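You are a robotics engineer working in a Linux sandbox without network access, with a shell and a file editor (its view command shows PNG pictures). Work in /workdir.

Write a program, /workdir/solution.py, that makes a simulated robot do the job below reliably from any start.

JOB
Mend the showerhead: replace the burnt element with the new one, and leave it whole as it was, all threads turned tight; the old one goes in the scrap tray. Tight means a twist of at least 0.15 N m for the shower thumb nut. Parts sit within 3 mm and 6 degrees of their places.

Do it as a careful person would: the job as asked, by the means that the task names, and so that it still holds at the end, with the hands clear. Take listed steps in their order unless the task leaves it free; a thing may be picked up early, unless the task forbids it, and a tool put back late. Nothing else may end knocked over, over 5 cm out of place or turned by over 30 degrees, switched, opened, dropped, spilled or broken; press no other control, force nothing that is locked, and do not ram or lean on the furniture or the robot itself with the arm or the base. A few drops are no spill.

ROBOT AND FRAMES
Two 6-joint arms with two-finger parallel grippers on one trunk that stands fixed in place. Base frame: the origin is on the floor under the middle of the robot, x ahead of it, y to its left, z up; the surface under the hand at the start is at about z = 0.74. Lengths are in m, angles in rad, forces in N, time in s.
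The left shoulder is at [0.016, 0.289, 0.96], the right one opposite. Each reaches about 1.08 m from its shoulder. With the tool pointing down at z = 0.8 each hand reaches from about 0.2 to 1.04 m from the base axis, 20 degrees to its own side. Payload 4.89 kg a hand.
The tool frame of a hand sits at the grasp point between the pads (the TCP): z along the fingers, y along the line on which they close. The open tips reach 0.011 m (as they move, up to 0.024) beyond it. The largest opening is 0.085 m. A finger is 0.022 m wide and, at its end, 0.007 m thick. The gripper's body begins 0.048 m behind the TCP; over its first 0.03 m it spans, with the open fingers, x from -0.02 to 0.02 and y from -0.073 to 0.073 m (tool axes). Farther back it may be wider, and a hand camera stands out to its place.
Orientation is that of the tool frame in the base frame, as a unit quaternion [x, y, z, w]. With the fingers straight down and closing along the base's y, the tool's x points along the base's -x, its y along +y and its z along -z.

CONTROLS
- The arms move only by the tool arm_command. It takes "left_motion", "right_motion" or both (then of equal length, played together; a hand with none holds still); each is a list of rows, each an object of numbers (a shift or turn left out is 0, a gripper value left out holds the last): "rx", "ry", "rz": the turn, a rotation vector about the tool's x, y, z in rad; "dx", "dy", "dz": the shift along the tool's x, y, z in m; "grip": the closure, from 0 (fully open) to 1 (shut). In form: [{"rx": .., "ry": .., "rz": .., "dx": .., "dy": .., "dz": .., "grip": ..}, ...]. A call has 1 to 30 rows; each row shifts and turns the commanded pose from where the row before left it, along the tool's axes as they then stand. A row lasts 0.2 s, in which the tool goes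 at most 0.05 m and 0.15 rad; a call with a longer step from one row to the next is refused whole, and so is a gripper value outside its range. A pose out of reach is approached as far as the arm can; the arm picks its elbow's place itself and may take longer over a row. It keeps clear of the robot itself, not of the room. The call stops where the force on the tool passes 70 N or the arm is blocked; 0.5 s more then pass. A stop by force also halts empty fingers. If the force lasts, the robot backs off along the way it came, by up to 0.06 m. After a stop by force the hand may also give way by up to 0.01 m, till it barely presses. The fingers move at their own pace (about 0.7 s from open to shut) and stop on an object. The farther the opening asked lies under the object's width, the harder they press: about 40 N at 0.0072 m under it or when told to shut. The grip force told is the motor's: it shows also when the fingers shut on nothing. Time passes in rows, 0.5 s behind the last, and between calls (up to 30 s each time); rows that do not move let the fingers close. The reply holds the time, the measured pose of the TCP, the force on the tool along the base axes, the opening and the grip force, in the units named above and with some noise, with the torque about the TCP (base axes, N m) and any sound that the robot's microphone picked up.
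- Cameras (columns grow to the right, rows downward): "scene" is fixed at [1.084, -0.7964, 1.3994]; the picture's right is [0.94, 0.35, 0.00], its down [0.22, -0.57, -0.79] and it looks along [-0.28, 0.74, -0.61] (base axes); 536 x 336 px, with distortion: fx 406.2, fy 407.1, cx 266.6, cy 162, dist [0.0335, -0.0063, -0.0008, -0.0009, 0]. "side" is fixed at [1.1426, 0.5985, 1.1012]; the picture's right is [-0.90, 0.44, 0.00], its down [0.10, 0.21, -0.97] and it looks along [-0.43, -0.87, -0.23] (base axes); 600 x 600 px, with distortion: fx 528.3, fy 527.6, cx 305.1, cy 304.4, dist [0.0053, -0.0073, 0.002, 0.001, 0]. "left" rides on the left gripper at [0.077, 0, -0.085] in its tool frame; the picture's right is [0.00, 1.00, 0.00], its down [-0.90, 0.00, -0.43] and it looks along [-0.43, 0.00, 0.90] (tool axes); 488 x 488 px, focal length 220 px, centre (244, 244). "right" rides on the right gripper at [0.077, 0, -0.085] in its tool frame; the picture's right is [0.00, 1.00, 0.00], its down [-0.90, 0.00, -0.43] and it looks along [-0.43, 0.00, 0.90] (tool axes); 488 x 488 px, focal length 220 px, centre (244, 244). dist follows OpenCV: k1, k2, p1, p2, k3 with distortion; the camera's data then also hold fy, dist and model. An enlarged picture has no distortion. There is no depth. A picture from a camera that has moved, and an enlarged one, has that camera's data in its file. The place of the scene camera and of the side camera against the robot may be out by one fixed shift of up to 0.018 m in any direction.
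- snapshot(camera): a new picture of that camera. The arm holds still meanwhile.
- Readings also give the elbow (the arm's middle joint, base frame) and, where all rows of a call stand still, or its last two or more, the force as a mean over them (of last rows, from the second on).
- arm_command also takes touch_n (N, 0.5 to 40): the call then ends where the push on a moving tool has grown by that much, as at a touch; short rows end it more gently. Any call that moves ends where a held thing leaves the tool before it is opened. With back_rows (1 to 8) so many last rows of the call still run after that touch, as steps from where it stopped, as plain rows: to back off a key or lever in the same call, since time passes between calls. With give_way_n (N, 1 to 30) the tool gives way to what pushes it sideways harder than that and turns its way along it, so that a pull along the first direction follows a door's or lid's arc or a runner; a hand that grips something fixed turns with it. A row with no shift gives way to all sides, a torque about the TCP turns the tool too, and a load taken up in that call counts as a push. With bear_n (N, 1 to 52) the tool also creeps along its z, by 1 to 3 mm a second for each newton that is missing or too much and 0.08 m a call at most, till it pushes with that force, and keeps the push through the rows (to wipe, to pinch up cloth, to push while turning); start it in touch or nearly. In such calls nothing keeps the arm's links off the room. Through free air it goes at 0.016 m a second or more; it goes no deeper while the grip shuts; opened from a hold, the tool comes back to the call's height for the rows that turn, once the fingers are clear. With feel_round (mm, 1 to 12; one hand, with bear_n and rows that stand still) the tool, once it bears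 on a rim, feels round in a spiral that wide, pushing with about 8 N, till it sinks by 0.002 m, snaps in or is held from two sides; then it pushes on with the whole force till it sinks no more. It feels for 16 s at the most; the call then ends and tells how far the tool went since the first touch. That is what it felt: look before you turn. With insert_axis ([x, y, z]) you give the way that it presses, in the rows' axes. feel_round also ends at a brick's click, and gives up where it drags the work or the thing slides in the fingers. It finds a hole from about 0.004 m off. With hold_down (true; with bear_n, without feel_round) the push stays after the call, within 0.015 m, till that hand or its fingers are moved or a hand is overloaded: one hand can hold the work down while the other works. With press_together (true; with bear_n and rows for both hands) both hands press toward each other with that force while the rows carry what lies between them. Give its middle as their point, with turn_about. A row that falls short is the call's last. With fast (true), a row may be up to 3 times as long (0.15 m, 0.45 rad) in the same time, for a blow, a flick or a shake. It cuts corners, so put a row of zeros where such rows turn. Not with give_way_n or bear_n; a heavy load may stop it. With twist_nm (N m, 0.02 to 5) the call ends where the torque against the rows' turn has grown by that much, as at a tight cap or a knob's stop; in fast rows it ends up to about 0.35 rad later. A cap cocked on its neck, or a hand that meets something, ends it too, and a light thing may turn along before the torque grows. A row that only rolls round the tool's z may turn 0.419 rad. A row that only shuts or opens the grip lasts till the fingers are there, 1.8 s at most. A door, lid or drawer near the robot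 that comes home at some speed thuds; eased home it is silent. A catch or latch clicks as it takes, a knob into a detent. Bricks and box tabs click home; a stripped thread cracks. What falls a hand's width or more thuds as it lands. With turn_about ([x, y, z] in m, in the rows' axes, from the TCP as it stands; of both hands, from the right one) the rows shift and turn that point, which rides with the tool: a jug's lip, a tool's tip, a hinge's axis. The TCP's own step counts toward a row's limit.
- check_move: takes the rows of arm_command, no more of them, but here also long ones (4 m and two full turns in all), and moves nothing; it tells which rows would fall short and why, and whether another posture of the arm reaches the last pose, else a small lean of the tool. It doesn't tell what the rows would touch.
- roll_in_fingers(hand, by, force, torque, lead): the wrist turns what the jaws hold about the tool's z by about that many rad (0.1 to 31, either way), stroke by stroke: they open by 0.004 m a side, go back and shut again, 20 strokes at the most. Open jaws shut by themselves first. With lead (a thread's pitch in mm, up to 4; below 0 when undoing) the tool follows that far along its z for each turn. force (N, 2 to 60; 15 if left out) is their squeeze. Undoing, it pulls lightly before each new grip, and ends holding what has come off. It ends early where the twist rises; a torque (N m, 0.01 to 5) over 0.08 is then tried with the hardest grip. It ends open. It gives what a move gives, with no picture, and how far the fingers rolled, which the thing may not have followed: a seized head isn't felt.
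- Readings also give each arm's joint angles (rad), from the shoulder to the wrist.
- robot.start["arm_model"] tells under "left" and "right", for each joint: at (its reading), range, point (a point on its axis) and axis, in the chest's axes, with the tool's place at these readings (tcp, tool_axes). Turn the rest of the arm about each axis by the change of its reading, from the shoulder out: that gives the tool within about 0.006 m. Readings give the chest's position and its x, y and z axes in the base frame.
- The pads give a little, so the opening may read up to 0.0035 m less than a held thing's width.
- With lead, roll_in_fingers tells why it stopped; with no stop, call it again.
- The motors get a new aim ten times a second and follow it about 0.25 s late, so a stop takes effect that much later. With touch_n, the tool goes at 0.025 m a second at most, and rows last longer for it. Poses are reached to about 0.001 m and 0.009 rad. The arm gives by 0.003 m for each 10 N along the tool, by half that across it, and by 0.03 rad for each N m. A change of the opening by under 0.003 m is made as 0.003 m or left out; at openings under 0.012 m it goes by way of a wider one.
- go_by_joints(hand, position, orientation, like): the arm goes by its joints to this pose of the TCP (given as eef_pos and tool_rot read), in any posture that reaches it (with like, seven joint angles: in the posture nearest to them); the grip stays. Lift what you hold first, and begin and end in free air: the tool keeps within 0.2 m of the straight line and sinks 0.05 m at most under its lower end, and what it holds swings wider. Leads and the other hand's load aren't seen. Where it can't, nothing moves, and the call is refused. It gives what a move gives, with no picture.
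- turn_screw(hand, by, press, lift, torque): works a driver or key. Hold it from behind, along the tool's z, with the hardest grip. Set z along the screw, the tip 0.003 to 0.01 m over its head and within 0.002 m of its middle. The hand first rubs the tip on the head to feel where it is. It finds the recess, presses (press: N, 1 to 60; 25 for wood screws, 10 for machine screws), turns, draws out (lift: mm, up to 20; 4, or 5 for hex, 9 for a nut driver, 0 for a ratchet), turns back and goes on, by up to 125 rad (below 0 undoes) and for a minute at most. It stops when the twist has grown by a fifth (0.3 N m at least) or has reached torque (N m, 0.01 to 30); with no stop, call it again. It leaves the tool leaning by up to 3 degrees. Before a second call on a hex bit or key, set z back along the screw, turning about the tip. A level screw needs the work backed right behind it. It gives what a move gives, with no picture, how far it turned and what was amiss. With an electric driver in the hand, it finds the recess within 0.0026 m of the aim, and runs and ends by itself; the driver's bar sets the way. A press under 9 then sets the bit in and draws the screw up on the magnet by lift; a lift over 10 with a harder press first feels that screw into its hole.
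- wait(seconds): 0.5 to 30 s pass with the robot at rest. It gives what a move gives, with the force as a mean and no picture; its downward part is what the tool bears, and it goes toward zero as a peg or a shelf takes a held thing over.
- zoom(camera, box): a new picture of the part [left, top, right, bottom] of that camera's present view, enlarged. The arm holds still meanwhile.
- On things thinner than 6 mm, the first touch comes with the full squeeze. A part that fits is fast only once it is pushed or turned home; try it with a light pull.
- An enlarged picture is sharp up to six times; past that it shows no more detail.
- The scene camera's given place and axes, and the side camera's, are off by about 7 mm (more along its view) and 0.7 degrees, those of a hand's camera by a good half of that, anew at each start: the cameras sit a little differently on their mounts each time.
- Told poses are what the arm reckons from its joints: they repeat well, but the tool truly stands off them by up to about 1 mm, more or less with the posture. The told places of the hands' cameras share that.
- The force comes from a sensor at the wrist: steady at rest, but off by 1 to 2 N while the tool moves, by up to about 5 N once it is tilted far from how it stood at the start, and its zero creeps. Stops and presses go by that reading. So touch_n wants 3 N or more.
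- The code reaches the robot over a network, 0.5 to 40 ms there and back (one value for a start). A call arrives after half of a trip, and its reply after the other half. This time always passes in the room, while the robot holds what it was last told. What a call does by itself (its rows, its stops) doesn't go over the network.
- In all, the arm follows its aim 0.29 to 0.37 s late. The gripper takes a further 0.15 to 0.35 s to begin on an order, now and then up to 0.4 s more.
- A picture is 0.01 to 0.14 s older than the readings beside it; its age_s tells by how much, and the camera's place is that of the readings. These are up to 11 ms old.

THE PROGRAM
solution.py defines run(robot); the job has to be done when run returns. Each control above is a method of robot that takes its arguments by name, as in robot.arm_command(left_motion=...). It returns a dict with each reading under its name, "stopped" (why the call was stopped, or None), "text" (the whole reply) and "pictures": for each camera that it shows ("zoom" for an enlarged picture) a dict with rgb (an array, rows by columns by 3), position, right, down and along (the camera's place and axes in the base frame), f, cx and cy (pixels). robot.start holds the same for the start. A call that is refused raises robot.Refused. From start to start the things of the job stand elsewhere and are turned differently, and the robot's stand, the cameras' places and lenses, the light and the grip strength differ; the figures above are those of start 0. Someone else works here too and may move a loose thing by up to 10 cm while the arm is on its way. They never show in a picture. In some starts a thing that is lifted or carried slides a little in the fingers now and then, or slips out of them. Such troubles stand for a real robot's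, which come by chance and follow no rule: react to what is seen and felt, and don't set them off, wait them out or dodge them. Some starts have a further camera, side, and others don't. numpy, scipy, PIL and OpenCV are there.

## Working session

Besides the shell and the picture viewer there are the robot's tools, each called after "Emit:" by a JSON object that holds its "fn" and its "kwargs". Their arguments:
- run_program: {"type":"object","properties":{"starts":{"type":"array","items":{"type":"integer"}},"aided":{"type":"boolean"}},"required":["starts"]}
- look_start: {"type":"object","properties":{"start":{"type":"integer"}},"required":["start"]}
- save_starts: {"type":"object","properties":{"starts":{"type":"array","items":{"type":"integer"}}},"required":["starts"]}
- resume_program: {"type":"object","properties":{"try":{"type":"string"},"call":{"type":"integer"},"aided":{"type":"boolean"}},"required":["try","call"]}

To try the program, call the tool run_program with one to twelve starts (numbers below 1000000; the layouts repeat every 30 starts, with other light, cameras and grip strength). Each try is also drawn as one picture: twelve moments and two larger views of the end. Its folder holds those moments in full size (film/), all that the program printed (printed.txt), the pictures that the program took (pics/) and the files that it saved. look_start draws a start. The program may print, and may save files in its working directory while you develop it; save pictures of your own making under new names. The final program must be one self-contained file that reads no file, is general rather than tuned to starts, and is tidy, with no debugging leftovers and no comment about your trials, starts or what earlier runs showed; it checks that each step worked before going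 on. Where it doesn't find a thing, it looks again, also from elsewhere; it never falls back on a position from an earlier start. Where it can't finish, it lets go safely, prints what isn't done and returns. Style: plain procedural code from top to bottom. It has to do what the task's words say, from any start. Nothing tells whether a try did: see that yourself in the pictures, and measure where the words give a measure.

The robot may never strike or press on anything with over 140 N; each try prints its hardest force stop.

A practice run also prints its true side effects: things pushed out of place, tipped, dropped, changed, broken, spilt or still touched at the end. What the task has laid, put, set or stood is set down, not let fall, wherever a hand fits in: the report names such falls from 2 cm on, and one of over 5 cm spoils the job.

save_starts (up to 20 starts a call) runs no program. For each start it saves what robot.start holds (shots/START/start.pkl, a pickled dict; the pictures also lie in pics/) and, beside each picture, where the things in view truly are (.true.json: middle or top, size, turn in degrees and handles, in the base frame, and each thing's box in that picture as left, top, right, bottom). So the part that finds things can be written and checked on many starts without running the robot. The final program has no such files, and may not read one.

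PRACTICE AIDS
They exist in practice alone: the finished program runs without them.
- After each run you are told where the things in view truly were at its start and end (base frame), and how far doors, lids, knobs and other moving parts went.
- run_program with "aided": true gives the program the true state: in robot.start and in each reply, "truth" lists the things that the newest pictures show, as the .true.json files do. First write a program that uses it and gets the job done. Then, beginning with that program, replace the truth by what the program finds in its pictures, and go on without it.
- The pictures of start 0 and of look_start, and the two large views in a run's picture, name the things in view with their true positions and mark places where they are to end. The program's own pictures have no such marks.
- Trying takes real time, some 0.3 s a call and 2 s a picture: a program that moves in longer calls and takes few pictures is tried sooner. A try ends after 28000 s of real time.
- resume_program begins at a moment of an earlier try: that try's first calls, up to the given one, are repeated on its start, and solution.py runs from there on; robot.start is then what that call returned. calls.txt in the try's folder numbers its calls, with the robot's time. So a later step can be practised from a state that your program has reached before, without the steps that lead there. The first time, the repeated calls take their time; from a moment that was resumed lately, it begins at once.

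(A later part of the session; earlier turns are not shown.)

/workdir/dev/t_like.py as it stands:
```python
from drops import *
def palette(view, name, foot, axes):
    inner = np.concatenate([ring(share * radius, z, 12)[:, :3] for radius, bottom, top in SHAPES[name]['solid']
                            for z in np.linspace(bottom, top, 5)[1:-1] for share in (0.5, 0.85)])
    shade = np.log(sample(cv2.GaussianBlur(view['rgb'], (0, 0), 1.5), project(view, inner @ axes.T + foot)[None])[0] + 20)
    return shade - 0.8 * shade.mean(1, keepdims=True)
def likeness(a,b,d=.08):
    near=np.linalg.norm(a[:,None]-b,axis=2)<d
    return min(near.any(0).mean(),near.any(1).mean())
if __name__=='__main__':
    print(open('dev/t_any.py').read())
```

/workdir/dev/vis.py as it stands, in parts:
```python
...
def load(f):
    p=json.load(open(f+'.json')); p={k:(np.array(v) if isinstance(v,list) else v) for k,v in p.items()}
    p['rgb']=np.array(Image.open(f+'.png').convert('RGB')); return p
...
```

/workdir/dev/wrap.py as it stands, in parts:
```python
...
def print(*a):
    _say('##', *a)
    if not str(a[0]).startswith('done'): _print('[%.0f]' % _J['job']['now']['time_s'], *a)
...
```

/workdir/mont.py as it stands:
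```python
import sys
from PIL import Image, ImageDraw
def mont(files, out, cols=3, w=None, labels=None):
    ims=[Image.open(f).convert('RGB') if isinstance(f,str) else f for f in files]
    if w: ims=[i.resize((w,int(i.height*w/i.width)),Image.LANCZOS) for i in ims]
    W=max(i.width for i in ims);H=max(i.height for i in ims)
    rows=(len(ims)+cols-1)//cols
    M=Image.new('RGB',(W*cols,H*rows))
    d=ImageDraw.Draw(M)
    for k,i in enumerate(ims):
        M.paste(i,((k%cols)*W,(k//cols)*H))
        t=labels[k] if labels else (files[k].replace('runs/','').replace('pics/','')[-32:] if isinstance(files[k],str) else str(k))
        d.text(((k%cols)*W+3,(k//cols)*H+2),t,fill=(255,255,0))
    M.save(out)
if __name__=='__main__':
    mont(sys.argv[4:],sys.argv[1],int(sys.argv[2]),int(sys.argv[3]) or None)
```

```bash
cd /workdir; cat src/f_hand.py src/g_steps.py
```

```text
# ---------------------------------------------------------------- handling a part

def opening_for(name):
    return SHAPES[name]['width'] + 0.018


def height_map(job, name):
    """How high the other things reach over the board; the leaflet leans back from its near edge."""
    heights = np.zeros(GRID.shape[:2], np.float32)
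    for patch in patches(job['things'], 0.006):
        heights[patch] = 0.04
    for other, foot in job['places'].items():
        for radius, _, top in SHAPES[other]['solid'] if other != name else ():
            heights = np.maximum(heights, around(foot, radius) * np.float32(foot[2] + top - job['level']))
    leaflet = np.clip(3 * (GRID[job['bare']][:, 0].min() - 0.015 - GRID[..., 0]), 0, 0.27)
    return cv2.blur(cv2.dilate(np.maximum(heights, leaflet.astype(np.float32)), disc(0.004)), (5, 5))


def best_stance(job, hand, name, options):
    """Choose among (cost, place of the finger tips, yaw, lean) so that the open hand has room and reaches."""
    back = np.arange(0, 0.3, 0.012)
    half_x = np.interp(back, (0.06, 0.072, 0.11, 0.16), (0.011, 0.02, 0.04, 0.05))
    half_y = np.interp(back, (0, 0.072, 0.11, 0.16), (opening_for(name) / 2 + 0.007, 0.073, 0.073, 0.04))
    hull = np.concatenate([np.c_[x * half_x, y * half_y, -back] for x in (-1, 0, 1) for y in (-1, 1)]
                          + [np.c_[x * half_x, 0 * back, -back][back > 0.07] for x in (-1, 1)]
                          + [[(0.095, y, -0.1) for y in (-0.03, 0, 0.03)]])
    heights = height_map(job, name) + np.float32(job['level'])

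    def total(option):
        cost, tips, yaw, lean = option
        points = tips + hull @ tool_axes([0, 0, 0, yaw, lean]).T
        buried = sample(heights, (points[None, :, 1::-1] - GRID[0, 0, ::-1]) / CELL)[0] - points[:, 2]
        wrist = upright(np.r_[tips, yaw, lean])
        strain = max(span_from(hand, wrist) - REACH, 0) + max(abs(yaw - middle_yaw(hand, wrist)) - SWING, 0)
        return cost + 20 * np.maximum(buried, 0).sum() + 100 * strain + 0.05 * abs(yaw - SIDEWAYS)

    return min(options, key=total)[2:]


def skew_of(axes):
    """The lean at which a part stands upright, from its axes in those of the tool."""
    return np.arctan2(axes[0, 2], -axes[2, 2])


def grip_point(name, foot, axes, tool):
    """Where the finger tips take a part: low on its side, or past its middle if it has fallen over."""
    shape, middle = SHAPES[name], middle_of(name, foot, axes)
    if abs(axes[2, 2]) < 0.5:
        return middle + 0.003 * axes[:, 2] * (shape is ELEMENT) + 0.006 * tool[:, 2]
    axis, low = axes[:, 2] * np.sign(axes[2, 2]), shape['tips'] - shape['height'] / 2
    if shape['tips'] < 0.003:                  # a flat part is taken as deep as its support allows
        axis, low = UP, max(shape['tips'] - depth_of(name, axes), -0.007)
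    skew = tool[:, 0] @ axis
    aside = np.clip(0.02 * skew, -0.009, 0.009)
    return middle + aside * tool[:, 0] + (low + (0.011 - abs(aside)) * abs(skew)) * axis


def stance_for(job, hand, name, foot, axes):
    """The yaw and lean with which to take a part so that it can then be stood upright."""
    tilt, turns = np.arccos(np.clip(axes[2, 2], -1, 1)), np.arange(-24, 25) * np.pi / 12
    if np.sin(tilt) > 0.08:
        yaws = np.arctan2(axes[1, 2], axes[0, 2]) + turns[::12]
    elif 'element' in name:                    # by the flats of its coil, with its plate in sight
        yaws = yaw_of(axes) + np.r_[turns[::12] - np.pi / 8, turns[::12] + np.pi / 8]
    else:
        yaws = turns
    options = []
    for yaw in yaws:
        for lean in {LEANS[0], -0.25, 0.0, 0.25, 0.45, 0.7, 0.85, *np.clip([-tilt, tilt], LEANS[0], 0.85).round(2)}:
            tool = tool_axes([0, 0, 0, yaw, lean])
            skew = skew_of(tool.T @ axes)
            cost = 2 * abs(skew - np.clip(skew, *LEANS)) + abs(skew) * (3 if name == 'rose' else 0.6) + 0.2 * (lean < 0)
            options.append((cost + 0.3 * (lean != 0 and tilt < 0.08), grip_point(name, foot, axes, tool), yaw, lean))
    return best_stance(job, hand, name, options)


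def grasp(job, hand, name, foot, axes, home, stance=None):
    """Close the fingers on a part.  home is where to put it if things go wrong; None is on the spot."""
    yaw, lean = stance or stance_for(job, hand, name, foot, axes)
    tool = tool_axes([0, 0, 0, yaw, lean])
    tips = grip_point(name, foot, axes, tool)
    tcp = tips - tool[:, 2] * tip_reach(SHAPES[name]['width'])
    over = tcp[2] - tips[2] + middle_of(name, foot, axes)[2] + depth_of(name, axes) + 0.002 + 0.03 * abs(lean)
    move(job, hand, opening_for(name))
    travel(job, hand, tcp, yaw, over + 0.005, lean)
    move(job, hand, shifted(job['aim'][hand], z=over - job['aim'][hand][2]))
    if lower(job, hand, tcp[2], step=0.005) > tcp[2] + 0.003:
        raise Trouble(f'the fingers met something on their way to the {name}')
    idle = dict(idle_push=push_of(job, hand), idle_twist=job['now'][hand + '_moment'][2])
    move(job, hand, 0.0)
    job['held'] = dict(idle, hand=hand, name=name, home=home,
                       foot=(foot - pose(job, hand)[0]) @ tool * [1, 0, 1], axes=tool.T @ axes)
    check_hold(job, hand)


def held_pose(job):
    """Foot and axes of the held part, by where it is thought to sit in the fingers."""
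    held = job['held']
    tcp, tool = pose(job, held['hand'])
    return tcp + tool @ held['foot'], tool @ held['axes']


def measure_held(job):
    """See how the part sits in the fingers.  Gives how far that is from what was thought."""
    held = job['held']
    if held['name'] == 'washer':               # the grip squeezes it out of shape
        return 0.0
    before, axes = held_pose(job)
    found = measure(job, held['hand'], held['name'], before, axes, 0.01, IN_HAND)
    if not found:
        raise Trouble(f"the {held['name']} is not seen in the fingers as it was taken")
    tcp, tool = pose(job, held['hand'])
    held['foot'], held['axes'] = (found[0] - tcp) @ tool, tool.T @ found[1]
    return np.linalg.norm(found[0] - before)


def release(job, hand):
    name, job['held'] = job['held']['name'], None
    move(job, hand, opening_for(name))
    rise(job, hand)


def set_down(job, spot):
    """Stand the held part on a spot, or let it tip over toward that if the tool cannot lean so far."""
    held = job['held']
    hand, name, skew = held['hand'], held['name'], skew_of(held['axes'])
    leans = np.clip(skew, *LEANS) * np.array([1.0, 0.85, 0.7]) if abs(skew) > 0.1 else [0.0]

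    def tcp_for(yaw, lean):
        tool = tool_axes([0, 0, 0, yaw, lean])
        return spot + depth_of(name, tool @ held['axes']) * UP - tool @ middle_of(name, held['foot'], held['axes'])

    reach = tip_reach(SHAPES[name]['width'])
    yaw, lean = best_stance(job, hand, name, [
        (abs(skew - lean), tcp_for(yaw, lean) + reach * tool_axes([0, 0, 0, yaw, lean])[:, 2], yaw, lean)
        for yaw in np.arange(-12, 13) * np.pi / 12 for lean in leans])
    tcp = tcp_for(yaw, lean)
    travel(job, hand, tcp, yaw, lean=lean)
    move(job, hand, shifted(job['aim'][hand], z=tcp[2] + 0.018 + 0.03 * abs(lean) - job['aim'][hand][2]))
    lower(job, hand, tcp[2] - 0.008)
    job['places'][name] = np.r_[middle_of(name, *held_pose(job))[:2], spot[2]]
    release(job, hand)


def look_past_held(job, hand, place):
    """Carry the part to where the camera is over a place and sees it beside the part."""
    travel(job, hand, place - [0.0, max(0.052 + SHAPES[job['held']['name']]['radius'], 0.077), 0.0])


def put_back(job):
    """After a trouble: set down what is held, open the fingers and lift both hands clear."""
    for _ in range(2):
        try:
            if job['held'] and job['held']['home'] is not None:
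                home, job['held']['home'] = job['held']['home'], None
                set_down(job, home)
            if job['held']:
                move(job, job['held']['hand'], measured_aim(job, job['held']['hand']))
                release(job, job['held']['hand'])
            for hand in BASES:
                if gap_of(job, hand) < 0.03:
                    move(job, hand, 0.045)
                rise(job, hand)
            return
        except Trouble as trouble:
            print('while letting go:', trouble)


# ---------------------------------------------------------------- the nut on its thread

def ease(job):
    """The aim at which the right hand stays where it is and presses no more."""
    aim = job['aim']['right']
    return np.r_[aim[:2], pose(job, 'right')[0][2], aim[3:]]


def grip_nut(job, foot_z, yaw):
    """Take hold of the nut, whose foot is at that height on the rod, with the wrist at that yaw."""
    foot = np.r_[job['places']['body'][:2], foot_z]
    if not job['held']:
        grasp(job, 'right', 'nut', foot, np.eye(3), None, (yaw, 0.0))
        return
    held, job['held'] = job['held'], None
    move(job, 'right', ease(job), 0.039, np.r_[ease(job)[:3], yaw, 0.0])
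    job['aim']['right'] = ease(job)
    move(job, 'right', np.r_[ease(job)[:2], foot_z + held['foot'][2], yaw, 0.0], 0.0)
    job['held'] = held
    check_hold(job, 'right')


def turn_nut(job, angle, force, **manner):
    """Bear on the gripped nut and turn it along its thread; a positive angle undoes it."""
    press(job, force)
    return move(job, 'right', shifted(job['aim']['right'], z=angle * LEAD, yaw=angle), **manner)


def on_thread(job):
    """Pull lightly at the gripped nut.  Tells whether the weight of the showerhead comes with it."""
    eased = ease(job)
    move(job, 'right', shifted(eased, z=0.0035), step=0.003)
    caught = job['held']['idle_push'] - push_of(job, 'right') > 2.7
    if caught:
        move(job, 'right', eased, step=0.002)
    return caught


def undo_nut(job):
    """Unscrew the nut, stroke by stroke, until it comes free; near the thread's end the push is light."""
    yaw, rise_by = middle_yaw('right', job['places']['body']) - SWING, 2 * SWING * LEAD
    for count in range(10):
        last = (count + 1) * rise_by > THREAD
        grip_nut(job, seat_of(job, 'nut')[2] + min(count * rise_by, THREAD), yaw)
        turn_nut(job, 2 * SWING, PUSH / 2 if last else PUSH, roll=0.4 if count else 0.2)
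        if last and not on_thread(job):
            return
    raise Trouble('the nut does not come off')


def start_nut(job):
    """Give the nut, which rests on the rod's tip, its first turn.  Tells whether the thread has taken it."""
    home, job['held']['home'] = job['held']['home'], None
    turn_nut(job, -2 * SWING, PUSH / 2, roll=0.2, twist_nm=0.1)
    if not on_thread(job):
        job['held']['home'] = home
    return job['held']['home'] is None


def tighten_nut(job):
    """Run the nut down to its seat, then tighten it while pressing so that the body stays put."""
    find_body(job)
    seat, yaw = seat_of(job, 'nut')[2], middle_yaw('right', job['places']['body']) + SWING
    for count in range(1, 9):
        grip_nut(job, seat + max(THREAD - count * 2 * SWING * LEAD, 0.0), yaw)
        if turn_nut(job, -2 * SWING, PUSH, roll=0.1, twist_nm=0.08):
            break
    else:
        raise Trouble('the nut does not run down the thread')
    if job['aim']['right'][3] < yaw - 2 * SWING + 0.9:
        grip_nut(job, seat, yaw)
    for _ in range(22):
        turn_nut(job, -0.04, PUSH, roll=0.021)
        if held_pose(job)[0][2] < seat - 0.01:
            raise Trouble('the fingers slide down the nut')
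        if job['now']['right_moment'][2] - job['held']['idle_twist'] > TIGHT:
            press(job, 0)
            release(job, 'right')
            return
    raise Trouble('the nut does not get tight')


# ---------------------------------------------------------------- the steps

def draw_near(job):
    """Lift the showerhead a little toward the robot, by its nut, if it stands too far away to be worked on."""
    foot = find_body(job)[0]
    too_far = span_from('right', foot) - REACH
    if too_far > 0:
        way = np.r_[BASES['right'] - foot[:2], 0] / span_from('right', foot) * (too_far + 0.012)
        grasp(job, 'right', 'nut', seat_of(job, 'nut'), np.eye(3), None)
        gripping = job['aim']['right']
        move(job, 'right', shifted(gripping, z=0.008), shifted(gripping, *way[:2], z=0.008), step=0.005)
        lower(job, 'right', gripping[2] - 0.002, step=0.002)
        release(job, 'right')
        job['places']['body'] = foot + way
        if span_from('right', find_body(job)[0]) > REACH:
            raise Trouble('the showerhead is out of reach')


def feel_nut(job):
    """The height of the nut's top, felt with the shut fingers."""
    top = seat_of(job, 'nut')[2] + SHAPES['nut']['height'] + tip_reach(0.0)
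    move(job, 'right', 0.0)
    travel(job, 'right', job['places']['body'], z=top + 0.02)
    touch = lower(job, 'right', top - 0.015, step=0.002)
    if touch < top - 0.012:
        raise Trouble('the fingers did not meet the nut')
    move(job, 'right', shifted(job['aim']['right'], z=0.012), 0.085)
    return touch - tip_reach(0.0)


def calibrate(job):
    """Measure the board's level by touch, then the right camera's place by the rose's holes."""
    draw_near(job)
    job['level'] = feel_nut(job) - SHAPES['nut']['seat'] - SHAPES['nut']['height']
    foot = np.r_[job['places']['body'][:2], job['level'] + SHAPES['rose']['seat']]
    axes, sightings = np.eye(3), []
    for shift, yaw, height in ((0, -2.4, 0.155), (0, 0.8, 0.155), (0.08, SIDEWAYS, 0.21), (0, SIDEWAYS, 0.155)):
        travel(job, 'right', foot - [shift / 4, shift, 0], yaw, job['level'] + height)
        view = look_at(job, 'right', foot + HOLES[0, 2] * UP, 0.062)
        _, turn, share, pairs = fit_rose(view, 'rose', foot, axes, 0.02, LOOSELY)
        if share < 0.45:
            raise Trouble("the rose's holes are not seen")
        axes = spin(yaw_of(turn))
        sightings.append((view['picture'], *pairs))
    fix, foot, miss = camera_fix(sightings, foot, axes)
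    if miss > 1.2:
        raise Trouble('the views of the rose do not agree')
    job['fix']['right'], job['calibrated'] = fix, True
    job['places']['body'] = np.r_[foot[:2], job['level']]


def lift(job):
    """Raise the part just taken; from now on its old place tells nothing."""
    hand, name = job['held']['hand'], job['held']['name']
    job['places'].pop(name, None)
    job['before'] = dict(job['surveys'])
    job['fitted'] = [other for other in job['fitted'] if other != name]
    rise(job, hand, step=0.015)


def stand_on_board(job, name):
    """Find a loose part and see to it that it stands upright on the board, in reach.  Gives its foot and axes."""
    for _ in range(5):
        foot, axes = find_loose(job, name)
        if axes[2, 2] > 0.997 and abs(foot[2] - job['level']) < 0.003 and in_reach(name, foot):
            if stance_for(job, 'right', name, foot, axes)[1] == 0:
                return foot, axes
        take_stock(job, name)
        grasp(job, 'right', name, foot, axes, free_spot(job, name))
        lift(job)
        set_down(job, job['held']['home'])
    raise Trouble(f'the {name} does not come to stand on the board')


def take_off(job, name):
    """Take the topmost part off the rod and stand it on the board."""
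    take_stock(job, name)
    spot = free_spot(job, name)
    found = find_on_rod(job, name)
    if found:
        if name == 'nut':
            undo_nut(job)
            job['held']['home'] = spot
        else:
            grasp(job, 'right', name, *found, spot)
        lift(job)
        set_down(job, spot)
    elif name == 'nut' and name in job['fitted']:
        raise Trouble('the nut is not seen on its seat')
    stand_on_board(job, name)


def bring_over_rod(job, name):
    """Line the held part up with the rod, and the element's holes with the pins."""
    look_past_held(job, 'right', job['places']['body'])
    measure_held(job)
    body = measure_body(job, job['places']['body'], 0.012)
    if not body:
        raise Trouble('the showerhead is not where it was')
    rod = body[0]
    if 'rose' in job['fitted']:                # the rose has some play on the rod
        rod = rod_tip(look_at(job, 'right', rod + 0.105 * UP, 0.01), rod)
    if rod is None:
        raise Trouble("the rod's tip is not seen")
    yaw = middle_yaw('right', rod) + SWING if name == 'nut' else SIDEWAYS
    for _ in range(3):
        if name == 'new element':
            turn = yaw_of(body[1]) - yaw_of(held_pose(job)[1])
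            yaw = SIDEWAYS + wrapped(job['aim']['right'][3] + turn - SIDEWAYS, np.pi)
        travel(job, 'right', rod - tool_axes([0, 0, 0, yaw, 0]) @ job['held']['foot'], yaw)
        if measure_held(job) < 0.0008:
            break
    if held_pose(job)[1][2, 2] < np.cos(SHAPES[name]['play']):
        raise Trouble(f'the {name} has tilted in the fingers')


def lower_onto_rod(job, name):
    """Let the held part down to its seat, the nut to its thread; where it catches, try a little aside."""
    shape, centre, below = SHAPES[name], job['aim']['right'], job['held']['foot'][2]
    seat = seat_of(job, name)[2] + THREAD * (name == 'nut')
    landing = seat + max(below, tip_reach(shape['width'])) + shape.get('drop', 0.002)
    for x, y in ring(0.0014, 0.0, 6)[[0, 3, 1, 4, 2, 5, 0], :2]:
        if lower(job, 'right', seat + below - 0.004) < landing and (name != 'nut' or start_nut(job)):
            return
        raised = shifted(job['aim']['right'], z=0.006)
        move(job, 'right', raised, np.r_[centre[:2] + [x, y], raised[2], centre[3:]], step=0.01)
    raise Trouble(f'the {name} does not go onto the rod')


def push_washer_home(job):
    """Come down astride the rod, in case the washer hangs on its tip."""
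    top = seat_of(job, 'washer')[2] + SHAPES['washer']['height']
    move(job, 'right', 0.013)
    travel(job, 'right', job['places']['body'])
    lower(job, 'right', top + tip_reach(0.013) + 0.0005, step=0.002)
    move(job, 'right', shifted(job['aim']['right'], z=0.012), opening_for('washer'))


def put_on(job, name):
    """Take a part from the board and fit it on the rod."""
    if name in COVERS and name not in job['places'] and find_on_rod(job, name):
        return
    take_stock(job, name)
    foot, axes = stand_on_board(job, name)
    grasp(job, 'right', name, foot, axes, foot)
    lift(job)
    bring_over_rod(job, name)
    lower_onto_rod(job, name)
    release(job, 'right')
    if name == 'washer':
        push_washer_home(job)
    if name != 'nut' and not find_on_rod(job, name):
        raise Trouble(f'the {name} is not seen on its seat')


def tray_is_filled(job):
    return any(read_tray(survey(job, lookout), job['level'])[1] for lookout in LOOKOUTS[::-2])


def scrap(job):
    """Lay the burnt element in the tray, with the left hand if that is too far for the right one."""
    name = 'burnt element'
    if name not in job['places'] and tray_is_filled(job):
        return
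    take_stock(job, name)
    foot, axes = stand_on_board(job, name)
    hand = 'right' if span_from('right', job['tray']) < REACH else 'left'
    grasp(job, hand, name, foot, axes, foot)
    lift(job)
    look_past_held(job, hand, job['tray'])
    tray = read_tray(look_round(job, hand), job['level'])[0]
    if tray is None or span_from(hand, tray) > REACH + 0.01:
        raise Trouble('the scrap tray is not where it was')
    set_down(job, tray + UP * TRAY_FLOOR)
    del job['places'][name]
    if not tray_is_filled(job):
        raise Trouble(f'the {name} is not seen in the tray')


def check_whole(job):
    if not find_on_rod(job, 'nut') or abs(feel_nut(job) - seat_of(job, 'nut')[2] - SHAPES['nut']['height']) > 0.0015:
        raise Trouble('the nut does not stand as high as it did')


def begin(robot):
    job = dict(robot=robot, now=dict(robot.start), level=BOARD_LEVEL, calibrated=False, held=None, tray=None,
               places={}, fitted=['burnt element'] + COVERS, aim={}, cameras={}, fix={},
               surveys={}, before={}, palettes={})
    for hand in BASES:
        tcp, tool = pose(job, hand)
        view = make_view(robot.start['pictures'][hand], np.zeros(6))
        job['cameras'][hand] = dict(view, eye=(view['eye'] - tcp) @ tool, axes=tool.T @ view['axes'])
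        job['aim'][hand], job['fix'][hand] = measured_aim(job, hand), np.zeros(6)
    return job


def attempt(job, step, *arguments):
    """Try a step a few times.  Tells whether it was done."""
    for _ in range(5):
        try:
            step(job, *arguments)
            return True
        except Trouble as trouble:
            print('trouble:', trouble)
            put_back(job)
    return False


def run(robot):
    job = begin(robot)
    steps = [('measure the showerhead', calibrate), ('find the scrap tray', find_tray),
             ('find the new element', find_loose, 'new element')]
    steps += [(f'take off the {name}', take_off, name) for name in job['fitted'][::-1]]
    steps += [(f'fit the {name}', put_on, name) for name in ['new element'] + COVERS]
    steps += [('tighten the nut', tighten_nut), ('check that it is whole', check_whole),
              ('scrap the burnt element', scrap)]
    while steps and attempt(job, *steps[0][1:]):
        print('done:', steps.pop(0)[0])
    for hand in BASES:
        attempt(job, rest, hand)
    if steps:
        print('not done:', '; '.join(step[0] for step in steps))
```

```bash
cd /workdir; cat dev/wrap.py dev/build.sh dev/x_washer.py; ls runs | tail -30
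```

```text
# ================= development logging (not part of the final program)
import pickle as _pickle, time as _time, io as _io
from PIL import Image as _Image
np.set_printoptions(precision=1, suppress=True, linewidth=200)
_LOG, _FITS, _TRUE, _J = [], [], {}, {}
_NAMES = {'body': 'showerhead body', 'new element': 'new element', 'burnt element': 'burnt element', 'chamber': 'heating chamber',
          'spreader': 'water spreader', 'rose': 'spray rose', 'washer': 'red sealing washer', 'nut': 'shower thumb nut'}
def _say(*a):
    _LOG.append('%6.1f ' % _J['job']['now']['time_s'] + ' '.join(str(x) for x in a))
_call, _run, _begin, _print = call, run, begin, print
def print(*a):
    _say('##', *a)
    if not str(a[0]).startswith('done'): _print('[%.0f]' % _J['job']['now']['time_s'], *a)
def begin(robot):
    _J['job'] = _begin(robot); return _J['job']
def call(job, control, **a):
    job['now'].pop('truth', None)
    r = _call(job, control, **a); _J['n'] = _J.get('n', 0) + 1
    if control in ('zoom', 'snapshot'):
        _TRUE.clear()
        for t in r.get('truth') or []: _TRUE[t['name']] = t
        pic = r['pictures']['zoom' if control == 'zoom' else a['camera']]
        _FITS.append(dict(n=_J['n'], control=control, pic={k: v for k, v in picture_view(job, a['camera'], pic)['picture'].items() if k != 'rgb'}, truth=dict(_TRUE), hand=a['camera'],
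                          fix=job['fix'][a['camera']], pose=pose(job, a['camera']), gap=gap_of(job, a['camera']), level=job['level'], fits=[]))
    else:
        h = a.get('hand') or ('left' if 'left_motion' in a else 'right')
        extra = [l for l in r['text'].split('\n') if l and not l.startswith(('left_', 'right_', 'chest', 'time_s', 'right joints', 'left joints'))]
        m = measured_aim(job, h)
        _say('c%d' % _J['n'], control[:3], len(a.get(h + '_motion', [])), *[k for k in a if k in ('touch_n', 'twist_nm')], h[0], m[:3] * 1e3, np.degrees(m[3:]), 'F', np.array(r[h + '_contact_force']),
             'Mz', r[h + '_moment'][2], 'gap', r[h + '_finger_gap'], 'f', r[h + '_finger_force'], *[e[:170] for e in extra])
    return r
def _fit(f):
    def g(view, name, foot, axes, span, slack, *a):
        t0 = _time.process_time(); r = f(view, name, foot, axes, span, slack, *a)
        t = _TRUE.get(_NAMES.get(name)); e = ''
        if t and name != 'body': e = 'err %s yaw %.0f tilt %s' % ((r[0] - np.r_[t['centre'][:2], t['foot_top_z'][0]]) * 1e3, t['yaw'], t.get('tilt'))
        _FITS[-1]['fits'].append(dict(name=name, guess=(foot, axes), span=span, slack=slack, result=r[:3]))
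        _say('c%d   fit' % _J['n'], name, 'q %.2f' % r[2], r[0] * 1e3, 'moved', (r[0] - foot) * 1e3, 'yaw %.1f tilt %.1f' % (np.degrees(yaw_of(r[1])), np.degrees(np.arccos(min(1, r[1][2, 2])))), e, 't %.1f' % (_time.process_time() - t0))
        return r
    return g
fit_outline, fit_rose = _fit(fit_outline), _fit(fit_rose)
_fit_anyhow = fit_anyhow
def fit_anyhow(views, name, place, span):
    t0 = _time.process_time(); r = _fit_anyhow(views, name, place, span); t = _TRUE.get(_NAMES.get(name))
    _FITS[-4]['any'] = dict(name=name, place=place, span=span, result=r, places=dict(_J['job']['places']))
    _say('c%d   anyhow' % _J['n'], name, 'q %.2f' % r[2], 'mid', middle_of(name, *r[:2]) * 1e3, 'tilt %.0f' % np.degrees(np.arccos(min(1, r[1][2, 2]))),
         t and 'err %s tilt %s' % ((middle_of(name, *r[:2]) - t['centre']) * 1e3, t['tilt']), 't %.0f' % (_time.process_time() - t0))
    return r
_likeness = likeness
def likeness(a, b):
    r = _likeness(a, b); _say('   likeness %.2f' % r); return r
_candidates = candidates
def candidates(job, name, lookout):
    r = _candidates(job, name, lookout); _say('   candidates', name, *['%s%s' % (p[:2] * 1e3, '*' * int(n)) for p, n in r]); return r
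_camera_fix = camera_fix
def camera_fix(*a):
    r = _camera_fix(*a); _say('   fix', r[0] * 1e3, r[1] * 1e3, 'rms %.2f' % r[2], 'level %.4f' % _J['job']['level']); return r
def run(robot):
    try:
        _run(robot)
    finally:
        open('log.txt', 'w').write('\n'.join(_LOG) + '\n'); _pickle.dump(_FITS, open('fits.pkl', 'wb'))
        _print('end at', _J['job']['now']['time_s'], 'calls', _J.get('n'))
#!/bin/bash
# build.sh [dev] [extra.py]: src/*.py (+ logging wrapper) -> solution.py
cd /workdir; cat src/*.py > solution.py
if [ "$1" = dev ]; then cat dev/wrap.py >> solution.py; shift; for f in "$@"; do cat $f >> solution.py; done; fi
python3 -m py_compile solution.py && wc -l solution.py

def _run(robot):
    job = begin(robot); name = 'washer'; W = _NAMES[name]
    rng = np.random.default_rng(int(robot.start['pictures']['right']['rgb'].astype(int).sum()))
    attempt(job, calibrate); attempt(job, take_off, 'nut'); take_stock(job, name); spot = free_spot(job, name)
    for k in range(15):
        way = 'ABC'[k % 3]; off = np.array([(1.3, 0), (-1.3, 0), (0, 1.3), (0, -1.3), (0, 0)][k // 3]) * rng.choice([1, 1.4])
        try:
            found = find_on_rod(job, name)
            if not found:
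                take_stock(job, name); found = stand_on_board(job, name)
            grasp(job, 'right', name, *found, spot); lift(job); bring_over_rod(job, name)
            move(job, 'right', shifted(job['aim']['right'], *off / 1e3)); aim = job['aim']['right'].copy()
            z = seat_of(job, name)[2] + job['held']['foot'][2]
            got = lower(job, 'right', z - 0.001); err = (pose(job, 'right')[0] - aim[:3])[:2] * 1e3 + off; g = gap_of(job, 'right'); got2 = got
            job['held'] = None
            if way == 'B': move(job, 'right', 0.0245); got2 = lower(job, 'right', z + 0.001, step=0.002)
            if way == 'C': move(job, 'right', 0.022); got2 = lower(job, 'right', z - 0.001, step=0.002)
            move(job, 'right', 0.041); rise(job, 'right'); call(job, 'snapshot', camera='right'); t = _TRUE.get(W)
            _print('W', way, off, err, 'land %.1f %.1f gap %.1f' % ((got - z) * 1e3, (got2 - z) * 1e3, g * 1e3), 'tilt', t and t['tilt'], t and t['foot_top_z'][0])
        except Trouble as e:
            _print(str(e)[:80]); put_back(job)
020_start47
020_start48
021_start61
021_start62
021_start63
021_start64
021_start65
021_start67
021_start68
021_start69
021_start71
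021_start73
021_start74
021_start77
022_start2
022_start31
022_start35
022_start41
023_start2
023_start3
023_start31
023_start4
023_start5
023_start6
024_start10
024_start12
024_start41
024_start6
024_start8
024_start9
```

```bash
cd /workdir; ls runs/024_start10 | head; grep -n -i "refus" runs/024_start10/log.txt | head -5; grep -n -i "refus" runs/024_start10/printed.txt | head -5; grep -n -i "refus" runs/024_start10/calls.txt | head -3; tail -3 runs/024_start10/log.txt | cut -c1-250
```

```text
calls.txt
film
film.png
fits.pkl
log.txt
pics
printed.txt
solution.py
2:go_by_joints was refused: it found no way there; nothing moved
3:go_by_joints was refused: it found no way there; nothing moved
4:go_by_joints was refused: it found no way there; nothing moved
5:go_by_joints was refused: it found no way there; nothing moved
6:go_by_joints was refused: it found no way there; nothing moved
1667.6 c1186 arm 1 r [ 760.  -150.1 1157.6] [-0.1  0.1] F [-0.2  0.9  0.3] Mz -0.01 gap 0.0411 f 0.0
1671.4 c1187 arm 15 r [ 867.4 -477.   923.5] [14.8 20.6] F [-0.3  1.3  1. ] Mz 0.03 gap 0.0411 f 0.0 right hand out of reach, approached as far as the arm can: row 15 (row 15: joint 3 at its end (1 is at the shoulder); short by 0.013 m and 0.087 rad)
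1672.9 c1188 arm 4 r [ 938.4 -457.6  929.9] [14.9 -4.9] F [-0.2  0.6 -0.5] Mz -0.01 gap 0.0411 f 0.0
```

```bash
cd /workdir; cat dev/t_like2.py; cat dev/show.py; cat dev/vis.py | head -50; ls dev; ls -la /tmp/*.pkl
```

```text
from t_like import *
R=pickle.load(open('/tmp/false.pkl','rb'))
for j in sorted(R,key=lambda j:(j['name'],not j['true'])):
    if not j['ref']: print('noref',j['id'],j['name']); continue
    ref=palette(view_of(j['ref'][0]),j['name'],*j['ref'][1]); V=[view_of(e) for e in j['E']]
    P=np.concatenate([palette(v,j['name'],*j['fit'][:2]) for v in V])
    t=j['E'][0]['truth'].get(NAMES[j['name']]); err=np.linalg.norm(middle_of(j['name'],*j['fit'][:2])-t['centre'])*1e3 if t else -1
    print('%-14s %-12s %-5s %-13s q %.2f'%(j['name'],j['id'],j['true'],j.get('there',''),j['fit'][2]),'like',' '.join('%.2f'%likeness(P,ref,d) for d in (.04,.06,.1)),'med %.2f'%np.linalg.norm(np.median(P,0)-np.median(ref,0)),'err %.0f'%err)
from vis import *
# show.py run n n n ... [run n n ...]
ims=[];lab=[]
for a in sys.argv[1:]:
    if '_' in a: F={e['n']:e for e in fits_of(a)}; continue
    e=F[int(a)]; v=view_of(e)
    if e['fits']:
        f=e['fits'][-1]; ims.append(overlay(v,f['name'],*f['result'][:2])); lab.append(f"{e['run']} {a} {f['name']} q{f['result'][2]:.2f}")
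    else: ims.append(Image.fromarray(v['picture']['rgb'])); lab.append(a)
mont(ims,'m.png',4,0,lab)
import pickle, json, time, sys
from PIL import Image
from mont import mont
import glob
for _f in sorted(glob.glob('/workdir/src/*.py')): exec(compile(open(_f).read(), _f, 'exec'))
np.set_printoptions(precision=4,suppress=True,linewidth=170)
def load(f):
    p=json.load(open(f+'.json')); p={k:(np.array(v) if isinstance(v,list) else v) for k,v in p.items()}
    p['rgb']=np.array(Image.open(f+'.png').convert('RGB')); return p
def overlay(view,name,foot,axes,scale=1):
    im=cv2.resize(view['picture']['rgb'],None,fx=scale,fy=scale,interpolation=cv2.INTER_CUBIC)
    if name=='rose': P=HOLES
    else:
        sh=SHAPES[name]; E=sh['keys'] if name=='nut' else np.r_[sh['rings'],sh.get('keys',np.zeros((0,6)))]
        P,_=visible_edges(view,name,E,foot,axes)
    for u in project(view,P@axes.T+foot): cv2.circle(im,tuple(int(q) for q in (u+0.5)*scale),1,(0,255,0),-1)
    return Image.fromarray(im)
def yawof(a): return np.degrees(np.arctan2(a[1,0],a[0,0]))
def tiltof(a): return np.degrees(np.arccos(min(1,a[2,2])))
import os
def fits_of(run):
    F=pickle.load(open(f'/workdir/runs/{run}/fits.pkl','rb'))
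    files=sorted(f for f in glob.glob(f'/workdir/runs/{run}/pics/*.png') if not os.path.basename(f).startswith('000_'))
    files.sort(key=lambda f:int(os.path.basename(f).split('_')[0]))
    assert len(files)==len(F),(len(files),len(F))
    for e,f in zip(F,files): e['file']=f; e['run']=run
    return F
def view_of(e):
    pic=dict(e['pic'],rgb=np.array(Image.open(e['file']).convert('RGB')))
    return make_view(pic,e['fix'],[finger_blocker(*e['pose'],e['gap'])])
build.sh
cal011.pkl
dots0.py
dots1.py
drops.py
ed.py
fix.pkl
lib.py
m1.py
m2.py
meas.py
mk.sh
show.py
t1.py
t10.py
t2.py
t3.py
t4.py
t5.py
t6.py
t7.py
t8.py
t9.py
t_any.py
t_cand.py
t_chg.py
t_false.py
t_like.py
t_like2.py
t_mark.py
t_tip.py
vis.py
wrap.py
x_drop.py
x_drop2.py
x_slip.py
x_torque.py
x_washer.py
-rw-r--r-- 1 agent agent   5866 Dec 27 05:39 /tmp/any.pkl
-rw-r--r-- 1 agent agent 926800 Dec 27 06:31 /tmp/false.pkl
-rw-r--r-- 1 agent agent   8730 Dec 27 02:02 /tmp/nutviews.pkl
```

```bash
cd /workdir; cat runs/024_start10/printed.txt | cut -c1-200; grep -n "out of reach" runs/024_start10/log.txt | head -5 | cut -c1-330; n=$(grep -n "out of reach" runs/024_start10/log.txt | head -1 | cut -d: -f1); sed -n "$((n-12)),$((n+6))p" runs/024_start10/log.txt | cut -c1-250
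```

```text
W A [1.8 0. ] [2.1 0.1] land 10.5 10.5 gap 22.8 tilt 48 0.843
go_by_joints was refused: it found no way there; nothing moved
go_by_joints was refused: it found no way there; nothing moved
go_by_joints was refused: it found no way there; nothing moved
go_by_joints was refused: it found no way there; nothing moved
go_by_joints was refused: it found no way there; nothing moved
go_by_joints was refused: it found no way there; nothing moved
go_by_joints was refused: it found no way there; nothing moved
go_by_joints was refused: it found no way there; nothing moved
go_by_joints was refused: it found no way there; nothing moved
go_by_joints was refused: it found no way there; nothing moved
go_by_joints was refused: it found no way there; nothing moved
go_by_joints was refused: it found no way there; nothing moved
go_by_joints was refused: it found no way there; nothing moved
go_by_joints was refused: it found no way there; nothing moved
end at 1672.9 calls 1188
162: 259.0 c169 arm 15 r [ 861.7 -477.4  923.4] [15.1 22. ] F [-0.6  1.1  1.5] Mz 0.06 gap 0.0411 f 0.1 right hand out of reach, approached as far as the arm can: row 15 (row 15: joint 3 at its end (1 is at the shoulder); short by 0.007 m and 0.07 rad)
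237: 368.4 c248 arm 15 r [ 867.3 -476.8  923.9] [14.8 20.7] F [-0.3  1.   1.6] Mz 0.02 gap 0.0408 f 0.0 right hand out of reach, approached as far as the arm can: row 15 (row 15: joint 3 at its end (1 is at the shoulder); short by 0.013 m and 0.087 rad)
312: 477.2 c327 arm 15 r [ 867.7 -476.8  925.2] [14.8 20.6] F [-0.1  0.5  1.4] Mz 0.02 gap 0.0411 f 0.1 right hand out of reach, approached as far as the arm can: row 15 (row 15: joint 3 at its end (1 is at the shoulder); short by 0.013 m and 0.087 rad) the right upper arm leant on something, up to 12 N
387: 585.6 c406 arm 15 r [ 867.3 -476.2  923.6] [14.9 20.7] F [-0.3  1.3  1.8] Mz 0.04 gap 0.0411 f 0.0 right hand out of reach, approached as far as the arm can: row 15 (row 15: joint 3 at its end (1 is at the shoulder); short by 0.013 m and 0.087 rad)
462: 693.7 c485 arm 15 r [ 868.2 -476.9  925. ] [14.5 20.4] F [-0.6  1.5  1.2] Mz 0.06 gap 0.0411 f 0.0 right hand out of reach, approached as far as the arm can: row 15 (row 15: joint 3 at its end (1 is at the shoulder); short by 0.013 m and 0.087 rad) the right upper arm leant on something, up to 14 N
 235.1 c155 arm 2 r [ 924.7 -551.8  958.3] [-89.8   0. ] F [ 0.  -0.1  0.9] Mz -0.01 gap 0.0853 f 0.0
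 236.0 c156 go_ 0 r [ 924.6 -552.   957.2] [-89.8   0. ] F [ 0.2  0.2 -0.1] Mz 0.0 gap 0.0853 f 0.0
 237.5 c158 arm 4 r [ 849.  -438.6  956.9] [-89.8  -0.1] F [ 0.3 -0.3 -0.2] Mz 0.0 gap 0.0853 f 0.1
 238.4 c159 go_ 0 r [ 849.1 -438.7  957.3] [-89.8   0. ] F [ 0.3 -0.2  0.1] Mz 0.01 gap 0.0853 f 0.1
 240.1 c161 arm 5 r [ 728.8 -558.4  957.1] [-89.8   0.1] F [-0.2  0.2  0.2] Mz 0.0 gap 0.0853 f 0.0
 241.0 c162 go_ 0 r [ 729.  -558.4  957.1] [-89.8   0. ] F [ 0.2  0.4 -0.1] Mz -0.01 gap 0.0853 f 0.1
 241.0 c163   anyhow washer q 0.60 mid [ 852.5 -480.8  855.6] tilt 48 err [-0.5 -0.8 -0.4] tilt 48 t 7
 241.0    likeness 0.74
 249.4 c164 arm 1 r [ 729.1 -558.4  957.1] [-89.8   0. ] F [-0.1  0.7  0. ] Mz -0.01 gap 0.0853 f 0.2
 252.4 c165 arm 12 r [ 760.3 -149.4 1157.6] [-0.   0.2] F [-0.4  0.2  0.1] Mz -0.01 gap 0.0853 f 0.0
 253.3 c166 go_ 0 r [ 760.2 -149.7 1157.6] [-0.   0.2] F [-0.2 -0.2  0. ] Mz -0.02 gap 0.0853 f 0.1
 255.1 c168 arm 1 r [ 760.2 -149.8 1157.6] [-0.   0.2] F [ 0.1  0.2 -0.1] Mz -0.01 gap 0.0411 f 0.1
 259.0 c169 arm 15 r [ 861.7 -477.4  923.4] [15.1 22. ] F [-0.6  1.1  1.5] Mz 0.06 gap 0.0411 f 0.1 right hand out of reach, approached as far as the arm can: row 15 (row 15: joint 3 at its end (1 is at the shoulder); short by 0.007 m and 0.07 rad)
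 260.5 c170 arm 4 r [ 932.2 -458.6  927.9] [15.2 -3.6] F [-0.5  0.6  0.7] Mz -0.01 gap 0.0411 f 0.1
 264.0 c171 arm 14 r [ 857.2 -478.3  900.6] [-89.7   1. ] F [-0.1  0.3  0.1] Mz -0.01 gap 0.0411 f 0.0
 264.9 c172 go_ 0 r [ 849.9 -481.6  902.5] [-89.8   0.1] F [0.  0.  0.5] Mz 0.02 gap 0.0411 f 0.0
 264.9 c173   fit rose q 0.91 [ 849.6 -481.2  781.3] moved [0.2 0.3 0. ] yaw -6.5 tilt 0.0 err [-0.4 -1.2 -0.7] yaw 84 tilt 0 t 0.0
 264.9 c174   fit washer q 0.34 [ 848.4 -479.   845.3] moved [-1.2  2.2  0. ] yaw 0.5 tilt 0.0 err [-4.6  1.   2.3] yaw 90 tilt 48 t 0.1
 266.6 c175 arm 1 r [ 849.9 -481.7  902.5] [-89.8   0.1] F [0.4 0.3 0.2] Mz 0.01 gap 0.0847 f 0.1
```

```bash
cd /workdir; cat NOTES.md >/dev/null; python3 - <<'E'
import pickle
s=pickle.load(open('shots/0/start.pkl','rb')) if __import__('os').path.exists('shots/0/start.pkl') else None
import glob
print(glob.glob('shots/*')[:40])
if s is None: s=pickle.load(open(glob.glob('shots/*/start.pkl')[0],'rb'))
print(s.keys())
import pprint
pprint.pprint(s['arm_model']['right'])
print(s['right_joint angles'])
E
```

```text
['shots/3', 'shots/8', 'shots/5', 'shots/17', 'shots/9', 'shots/2', 'shots/11', 'shots/13', 'shots/6', 'shots/14', 'shots/19', 'shots/7', 'shots/0', 'shots/10', 'shots/18', 'shots/15', 'shots/12', 'shots/16', 'shots/4', 'shots/1']
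dict_keys(['stopped', 'text', 'time_s', 'left_eef_pos', 'left_tool_rot', 'left_contact_force', 'left_moment', 'left_finger_gap', 'left_finger_force', 'left_joint angles', 'left_elbow', 'right_eef_pos', 'right_tool_rot', 'right_contact_force', 'right_moment', 'right_finger_gap', 'right_finger_force', 'right_joint angles', 'right_elbow', 'chest position', 'chest axes', 'pictures', 'arm_model'])
{'at': [-0.03665, 0.11275, 0.0, 1.68634, 1.80118, 1.57149, -0.03386],
 'axis': [[0.0, 0.0, 1.0],
          [0.0367, 0.9993, 0.0],
          [0.0, 0.0, 0.0],
          [0.0367, 0.9993, 0.0],
          [-0.0367, -0.9993, 0.0],
          [-0.9993, 0.0367, -0.0021],
          [0.002, -0.0008, -1.0]],
 'point': [[0.06, -0.42, 0.0],
           [0.0651, -0.2821, 0.0],
           [0.0651, -0.2821, 0.0],
           [0.108, -0.4148, 0.4223],
           [0.4896, -0.4288, 0.3336],
           [0.4943, -0.3019, 0.3336],
           [0.5944, -0.3056, 0.2338]],
 'range': [[-2.96706, 2.96706],
           [-1.65806, 1.95477],
           [0.0, 0.0],
           [0.03491, 2.86234],
           [-1.15192, 4.76475],
           [-2.96706, 2.96706],
           [-3.05433, 3.05433]],
 'slides': [False, False, False, False, False, False, False],
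 'tcp': [0.5947, -0.3057, 0.0917],
 'tool_axes': [[-1.0, 0.0029, -0.002],
               [0.0029, 1.0, -0.0008],
               [0.002, -0.0008, -1.0]]}
[-0.037, 0.113, 0.0, 1.686, 1.801, 1.571, -0.033]
```

```bash
cd /workdir; grep -H -i "leant\|bump\|touched" runs/0{16,20,21,22,23,24}*/log.txt | sed 's/F \[.*f [0-9.]* //' | cut -c1-260 | head -40; python3 - <<'E'
import json,glob
for s in range(20):
    f=glob.glob(f'/workdir/shots/{s}/pics/*scene*.true.json')[0]
    T=json.load(open(f))
    T=T if isinstance(T,list) else T.get('things',T)
    for t in T:
        if 'leaflet' in t['name'] or 'board' in t['name'] or 'body' in t['name']: print(s,t['name'][:14],t.get('centre'),t.get('size'),t.get('yaw'),end=' | ')
    print()
E
```

```text
runs/024_start10/log.txt: 477.2 c327 arm 15 r [ 867.7 -476.8  925.2] [14.8 20.6] right hand out of reach, approached as far as the arm can: row 15 (row 15: joint 3 at its end (1 is at the shoulder); short by 0.013 m and 0.087 rad) the right upper arm leant on 
runs/024_start10/log.txt: 478.9 c328 arm 4 r [ 938.2 -457.7  930.4] [14.8 -4.8] the right upper arm leant on something, up to 12 N
runs/024_start10/log.txt: 693.7 c485 arm 15 r [ 868.2 -476.9  925. ] [14.5 20.4] right hand out of reach, approached as far as the arm can: row 15 (row 15: joint 3 at its end (1 is at the shoulder); short by 0.013 m and 0.087 rad) the right upper arm leant on 
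runs/024_start10/log.txt: 695.2 c486 arm 4 r [ 938.  -458.2  929.7] [14.5 -4.8] the right upper arm leant on something, up to 14 N
runs/024_start10/log.txt: 805.6 c565 arm 4 r [ 938.  -458.   929.9] [14.5 -4.7] the right upper arm leant on something, up to 6 N
runs/024_start10/log.txt:1347.1 c953 arm 15 r [ 868.6 -476.7  924.4] [14.2 20.3] right hand out of reach, approached as far as the arm can: row 15 (row 15: joint 3 at its end (1 is at the shoulder); short by 0.014 m and 0.087 rad) the right upper arm leant on 
runs/024_start10/log.txt:1348.6 c954 arm 4 r [ 939.2 -458.7  931.3] [14.1 -5.3] the right upper arm leant on something, up to 5 N
runs/024_start10/log.txt:1565.2 c1111 arm 15 r [ 867.4 -476.9  927.7] [15.3 20.6] right hand out of reach, approached as far as the arm can: row 15 (row 15: joint 3 at its end (1 is at the shoulder); short by 0.013 m and 0.087 rad) the right upper arm leant on
runs/024_start10/log.txt:1566.7 c1112 arm 4 r [ 938.4 -457.3  929.6] [15.1 -4.7] the right upper arm leant on something, up to 28 N
runs/024_start9/log.txt: 318.4 c237 arm 1 r [ 752.4 -114.8  910.4] [171.3  47.6] the right forearm leant on something, up to 6 N
runs/024_start9/log.txt: 320.6 c238 arm 8 touch_n r [ 752.8 -114.8  874. ] [171.3  47.6] the right forearm leant on something, up to 10 N
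runs/024_start9/log.txt: 322.1 c239 arm 1 r [ 752.8 -114.8  873.9] [171.3  47.5] the right forearm leant on something, up to 4 N
0 showerhead bod [0.86, -0.098, 0.802] [0.19, 0.116, 0.109] 105.0 | 0 showerhead lea [0.548, -0.112, 0.873] [0.42, 0.193, 0.265] 90.0 | 0 repair board [0.82, -0.2, 0.744] [0.756, 0.316, 0.008] 90.0 | 
1 showerhead bod [0.867, -0.155, 0.802] [0.19, 0.116, 0.109] 110.0 | 1 showerhead lea [0.503, -0.15, 0.873] [0.42, 0.193, 0.265] 90.0 | 
2 showerhead bod [0.769, -0.102, 0.802] [0.19, 0.116, 0.109] 76.0 | 2 showerhead lea [0.501, -0.075, 0.873] [0.42, 0.193, 0.265] 91.0 | 2 repair board [0.787, -0.049, 0.744] [0.756, 0.316, 0.008] 90.0 | 
3 showerhead bod [0.863, -0.161, 0.802] [0.19, 0.116, 0.109] 95.0 | 3 showerhead lea [0.501, -0.085, 0.873] [0.42, 0.193, 0.265] 89.0 | 3 repair board [0.776, -0.087, 0.744] [0.756, 0.316, 0.008] 90.0 | 
4 showerhead bod [0.73, -0.12, 0.802] [0.19, 0.116, 0.109] 127.0 | 4 showerhead lea [0.503, -0.15, 0.873] [0.42, 0.193, 0.265] 90.0 | 
5 showerhead bod [0.768, -0.226, 0.802] [0.19, 0.116, 0.109] 117.0 | 5 showerhead lea [0.547, -0.217, 0.873] [0.42, 0.193, 0.265] 91.0 | 
6 showerhead bod [0.867, -0.078, 0.802] [0.19, 0.116, 0.109] 114.0 | 6 showerhead lea [0.5, -0.099, 0.873] [0.42, 0.193, 0.265] 90.0 | 
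7 showerhead bod [0.803, -0.143, 0.802] [0.19, 0.116, 0.109] 107.0 | 7 showerhead lea [0.553, -0.2, 0.873] [0.42, 0.193, 0.265] 90.0 | 7 repair board [0.828, -0.19, 0.744] [0.756, 0.316, 0.008] 91.0 | 
8 showerhead bod [0.852, -0.162, 0.802] [0.19, 0.116, 0.109] 66.0 | 8 showerhead lea [0.503, -0.25, 0.873] [0.42, 0.193, 0.265] 90.0 | 8 repair board [0.781, -0.252, 0.744] [0.756, 0.316, 0.008] 90.0 | 
9 showerhead bod [0.746, -0.085, 0.802] [0.19, 0.116, 0.109] 121.0 | 9 showerhead lea [0.5, -0.175, 0.873] [0.42, 0.193, 0.265] 89.0 | 9 repair board [0.786, -0.131, 0.744] [0.756, 0.316, 0.008] 91.0 | 
10 showerhead bod [0.855, -0.443, 0.802] [0.19, 0.116, 0.109] 84.0 | 10 showerhead lea [0.553, -0.25, 0.873] [0.42, 0.193, 0.265] 90.0 | 10 repair board [0.82, -0.25, 0.744] [0.756, 0.316, 0.008] 90.0 | 
11 showerhead bod [0.832, -0.112, 0.802] [0.19, 0.116, 0.109] 95.0 | 11 showerhead lea [0.503, -0.15, 0.873] [0.42, 0.193, 0.265] 90.0 | 11 repair board [0.78, -0.163, 0.744] [0.756, 0.316, 0.008] 91.0 | 
12 showerhead bod [0.884, -0.11, 0.802] [0.19, 0.116, 0.109] 125.0 | 12 showerhead lea [0.55, -0.219, 0.873] [0.42, 0.193, 0.265] 91.0 | 
13 showerhead bod [0.862, -0.187, 0.802] [0.19, 0.116, 0.109] 79.0 | 13 showerhead lea [0.548, -0.208, 0.873] [0.42, 0.193, 0.265] 91.0 | 
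14 showerhead bod [0.851, -0.133, 0.802] [0.19, 0.116, 0.109] 41.0 | 14 showerhead lea [0.503, -0.15, 0.873] [0.42, 0.193, 0.265] 90.0 | 
15 showerhead bod [0.825, -0.237, 0.802] [0.19, 0.116, 0.109] 97.0 | 15 showerhead lea [0.503, -0.2, 0.873] [0.42, 0.193, 0.265] 90.0 | 15 repair board [0.777, -0.201, 0.744] [0.756, 0.316, 0.008] 90.0 | 
16 showerhead bod [0.882, -0.198, 0.802] [0.19, 0.116, 0.109] 38.0 | 16 showerhead lea [0.553, -0.2, 0.873] [0.42, 0.193, 0.265] 90.0 | 
17 showerhead bod [0.837, -0.24, 0.802] [0.19, 0.116, 0.109] 35.0 | 17 showerhead lea [0.503, -0.2, 0.873] [0.42, 0.193, 0.265] 90.0 | 
18 showerhead bod [0.8, -0.146, 0.802] [0.19, 0.116, 0.109] 126.0 | 18 showerhead lea [0.504, -0.148, 0.873] [0.42, 0.193, 0.265] 88.0 | 
19 showerhead bod [0.754, -0.12, 0.802] [0.19, 0.116, 0.109] 68.0 | 19 showerhead lea [0.503, -0.05, 0.873] [0.42, 0.193, 0.265] 90.0 | 19 repair board [0.783, -0.073, 0.744] [0.756, 0.316, 0.008] 91.0 | 
```

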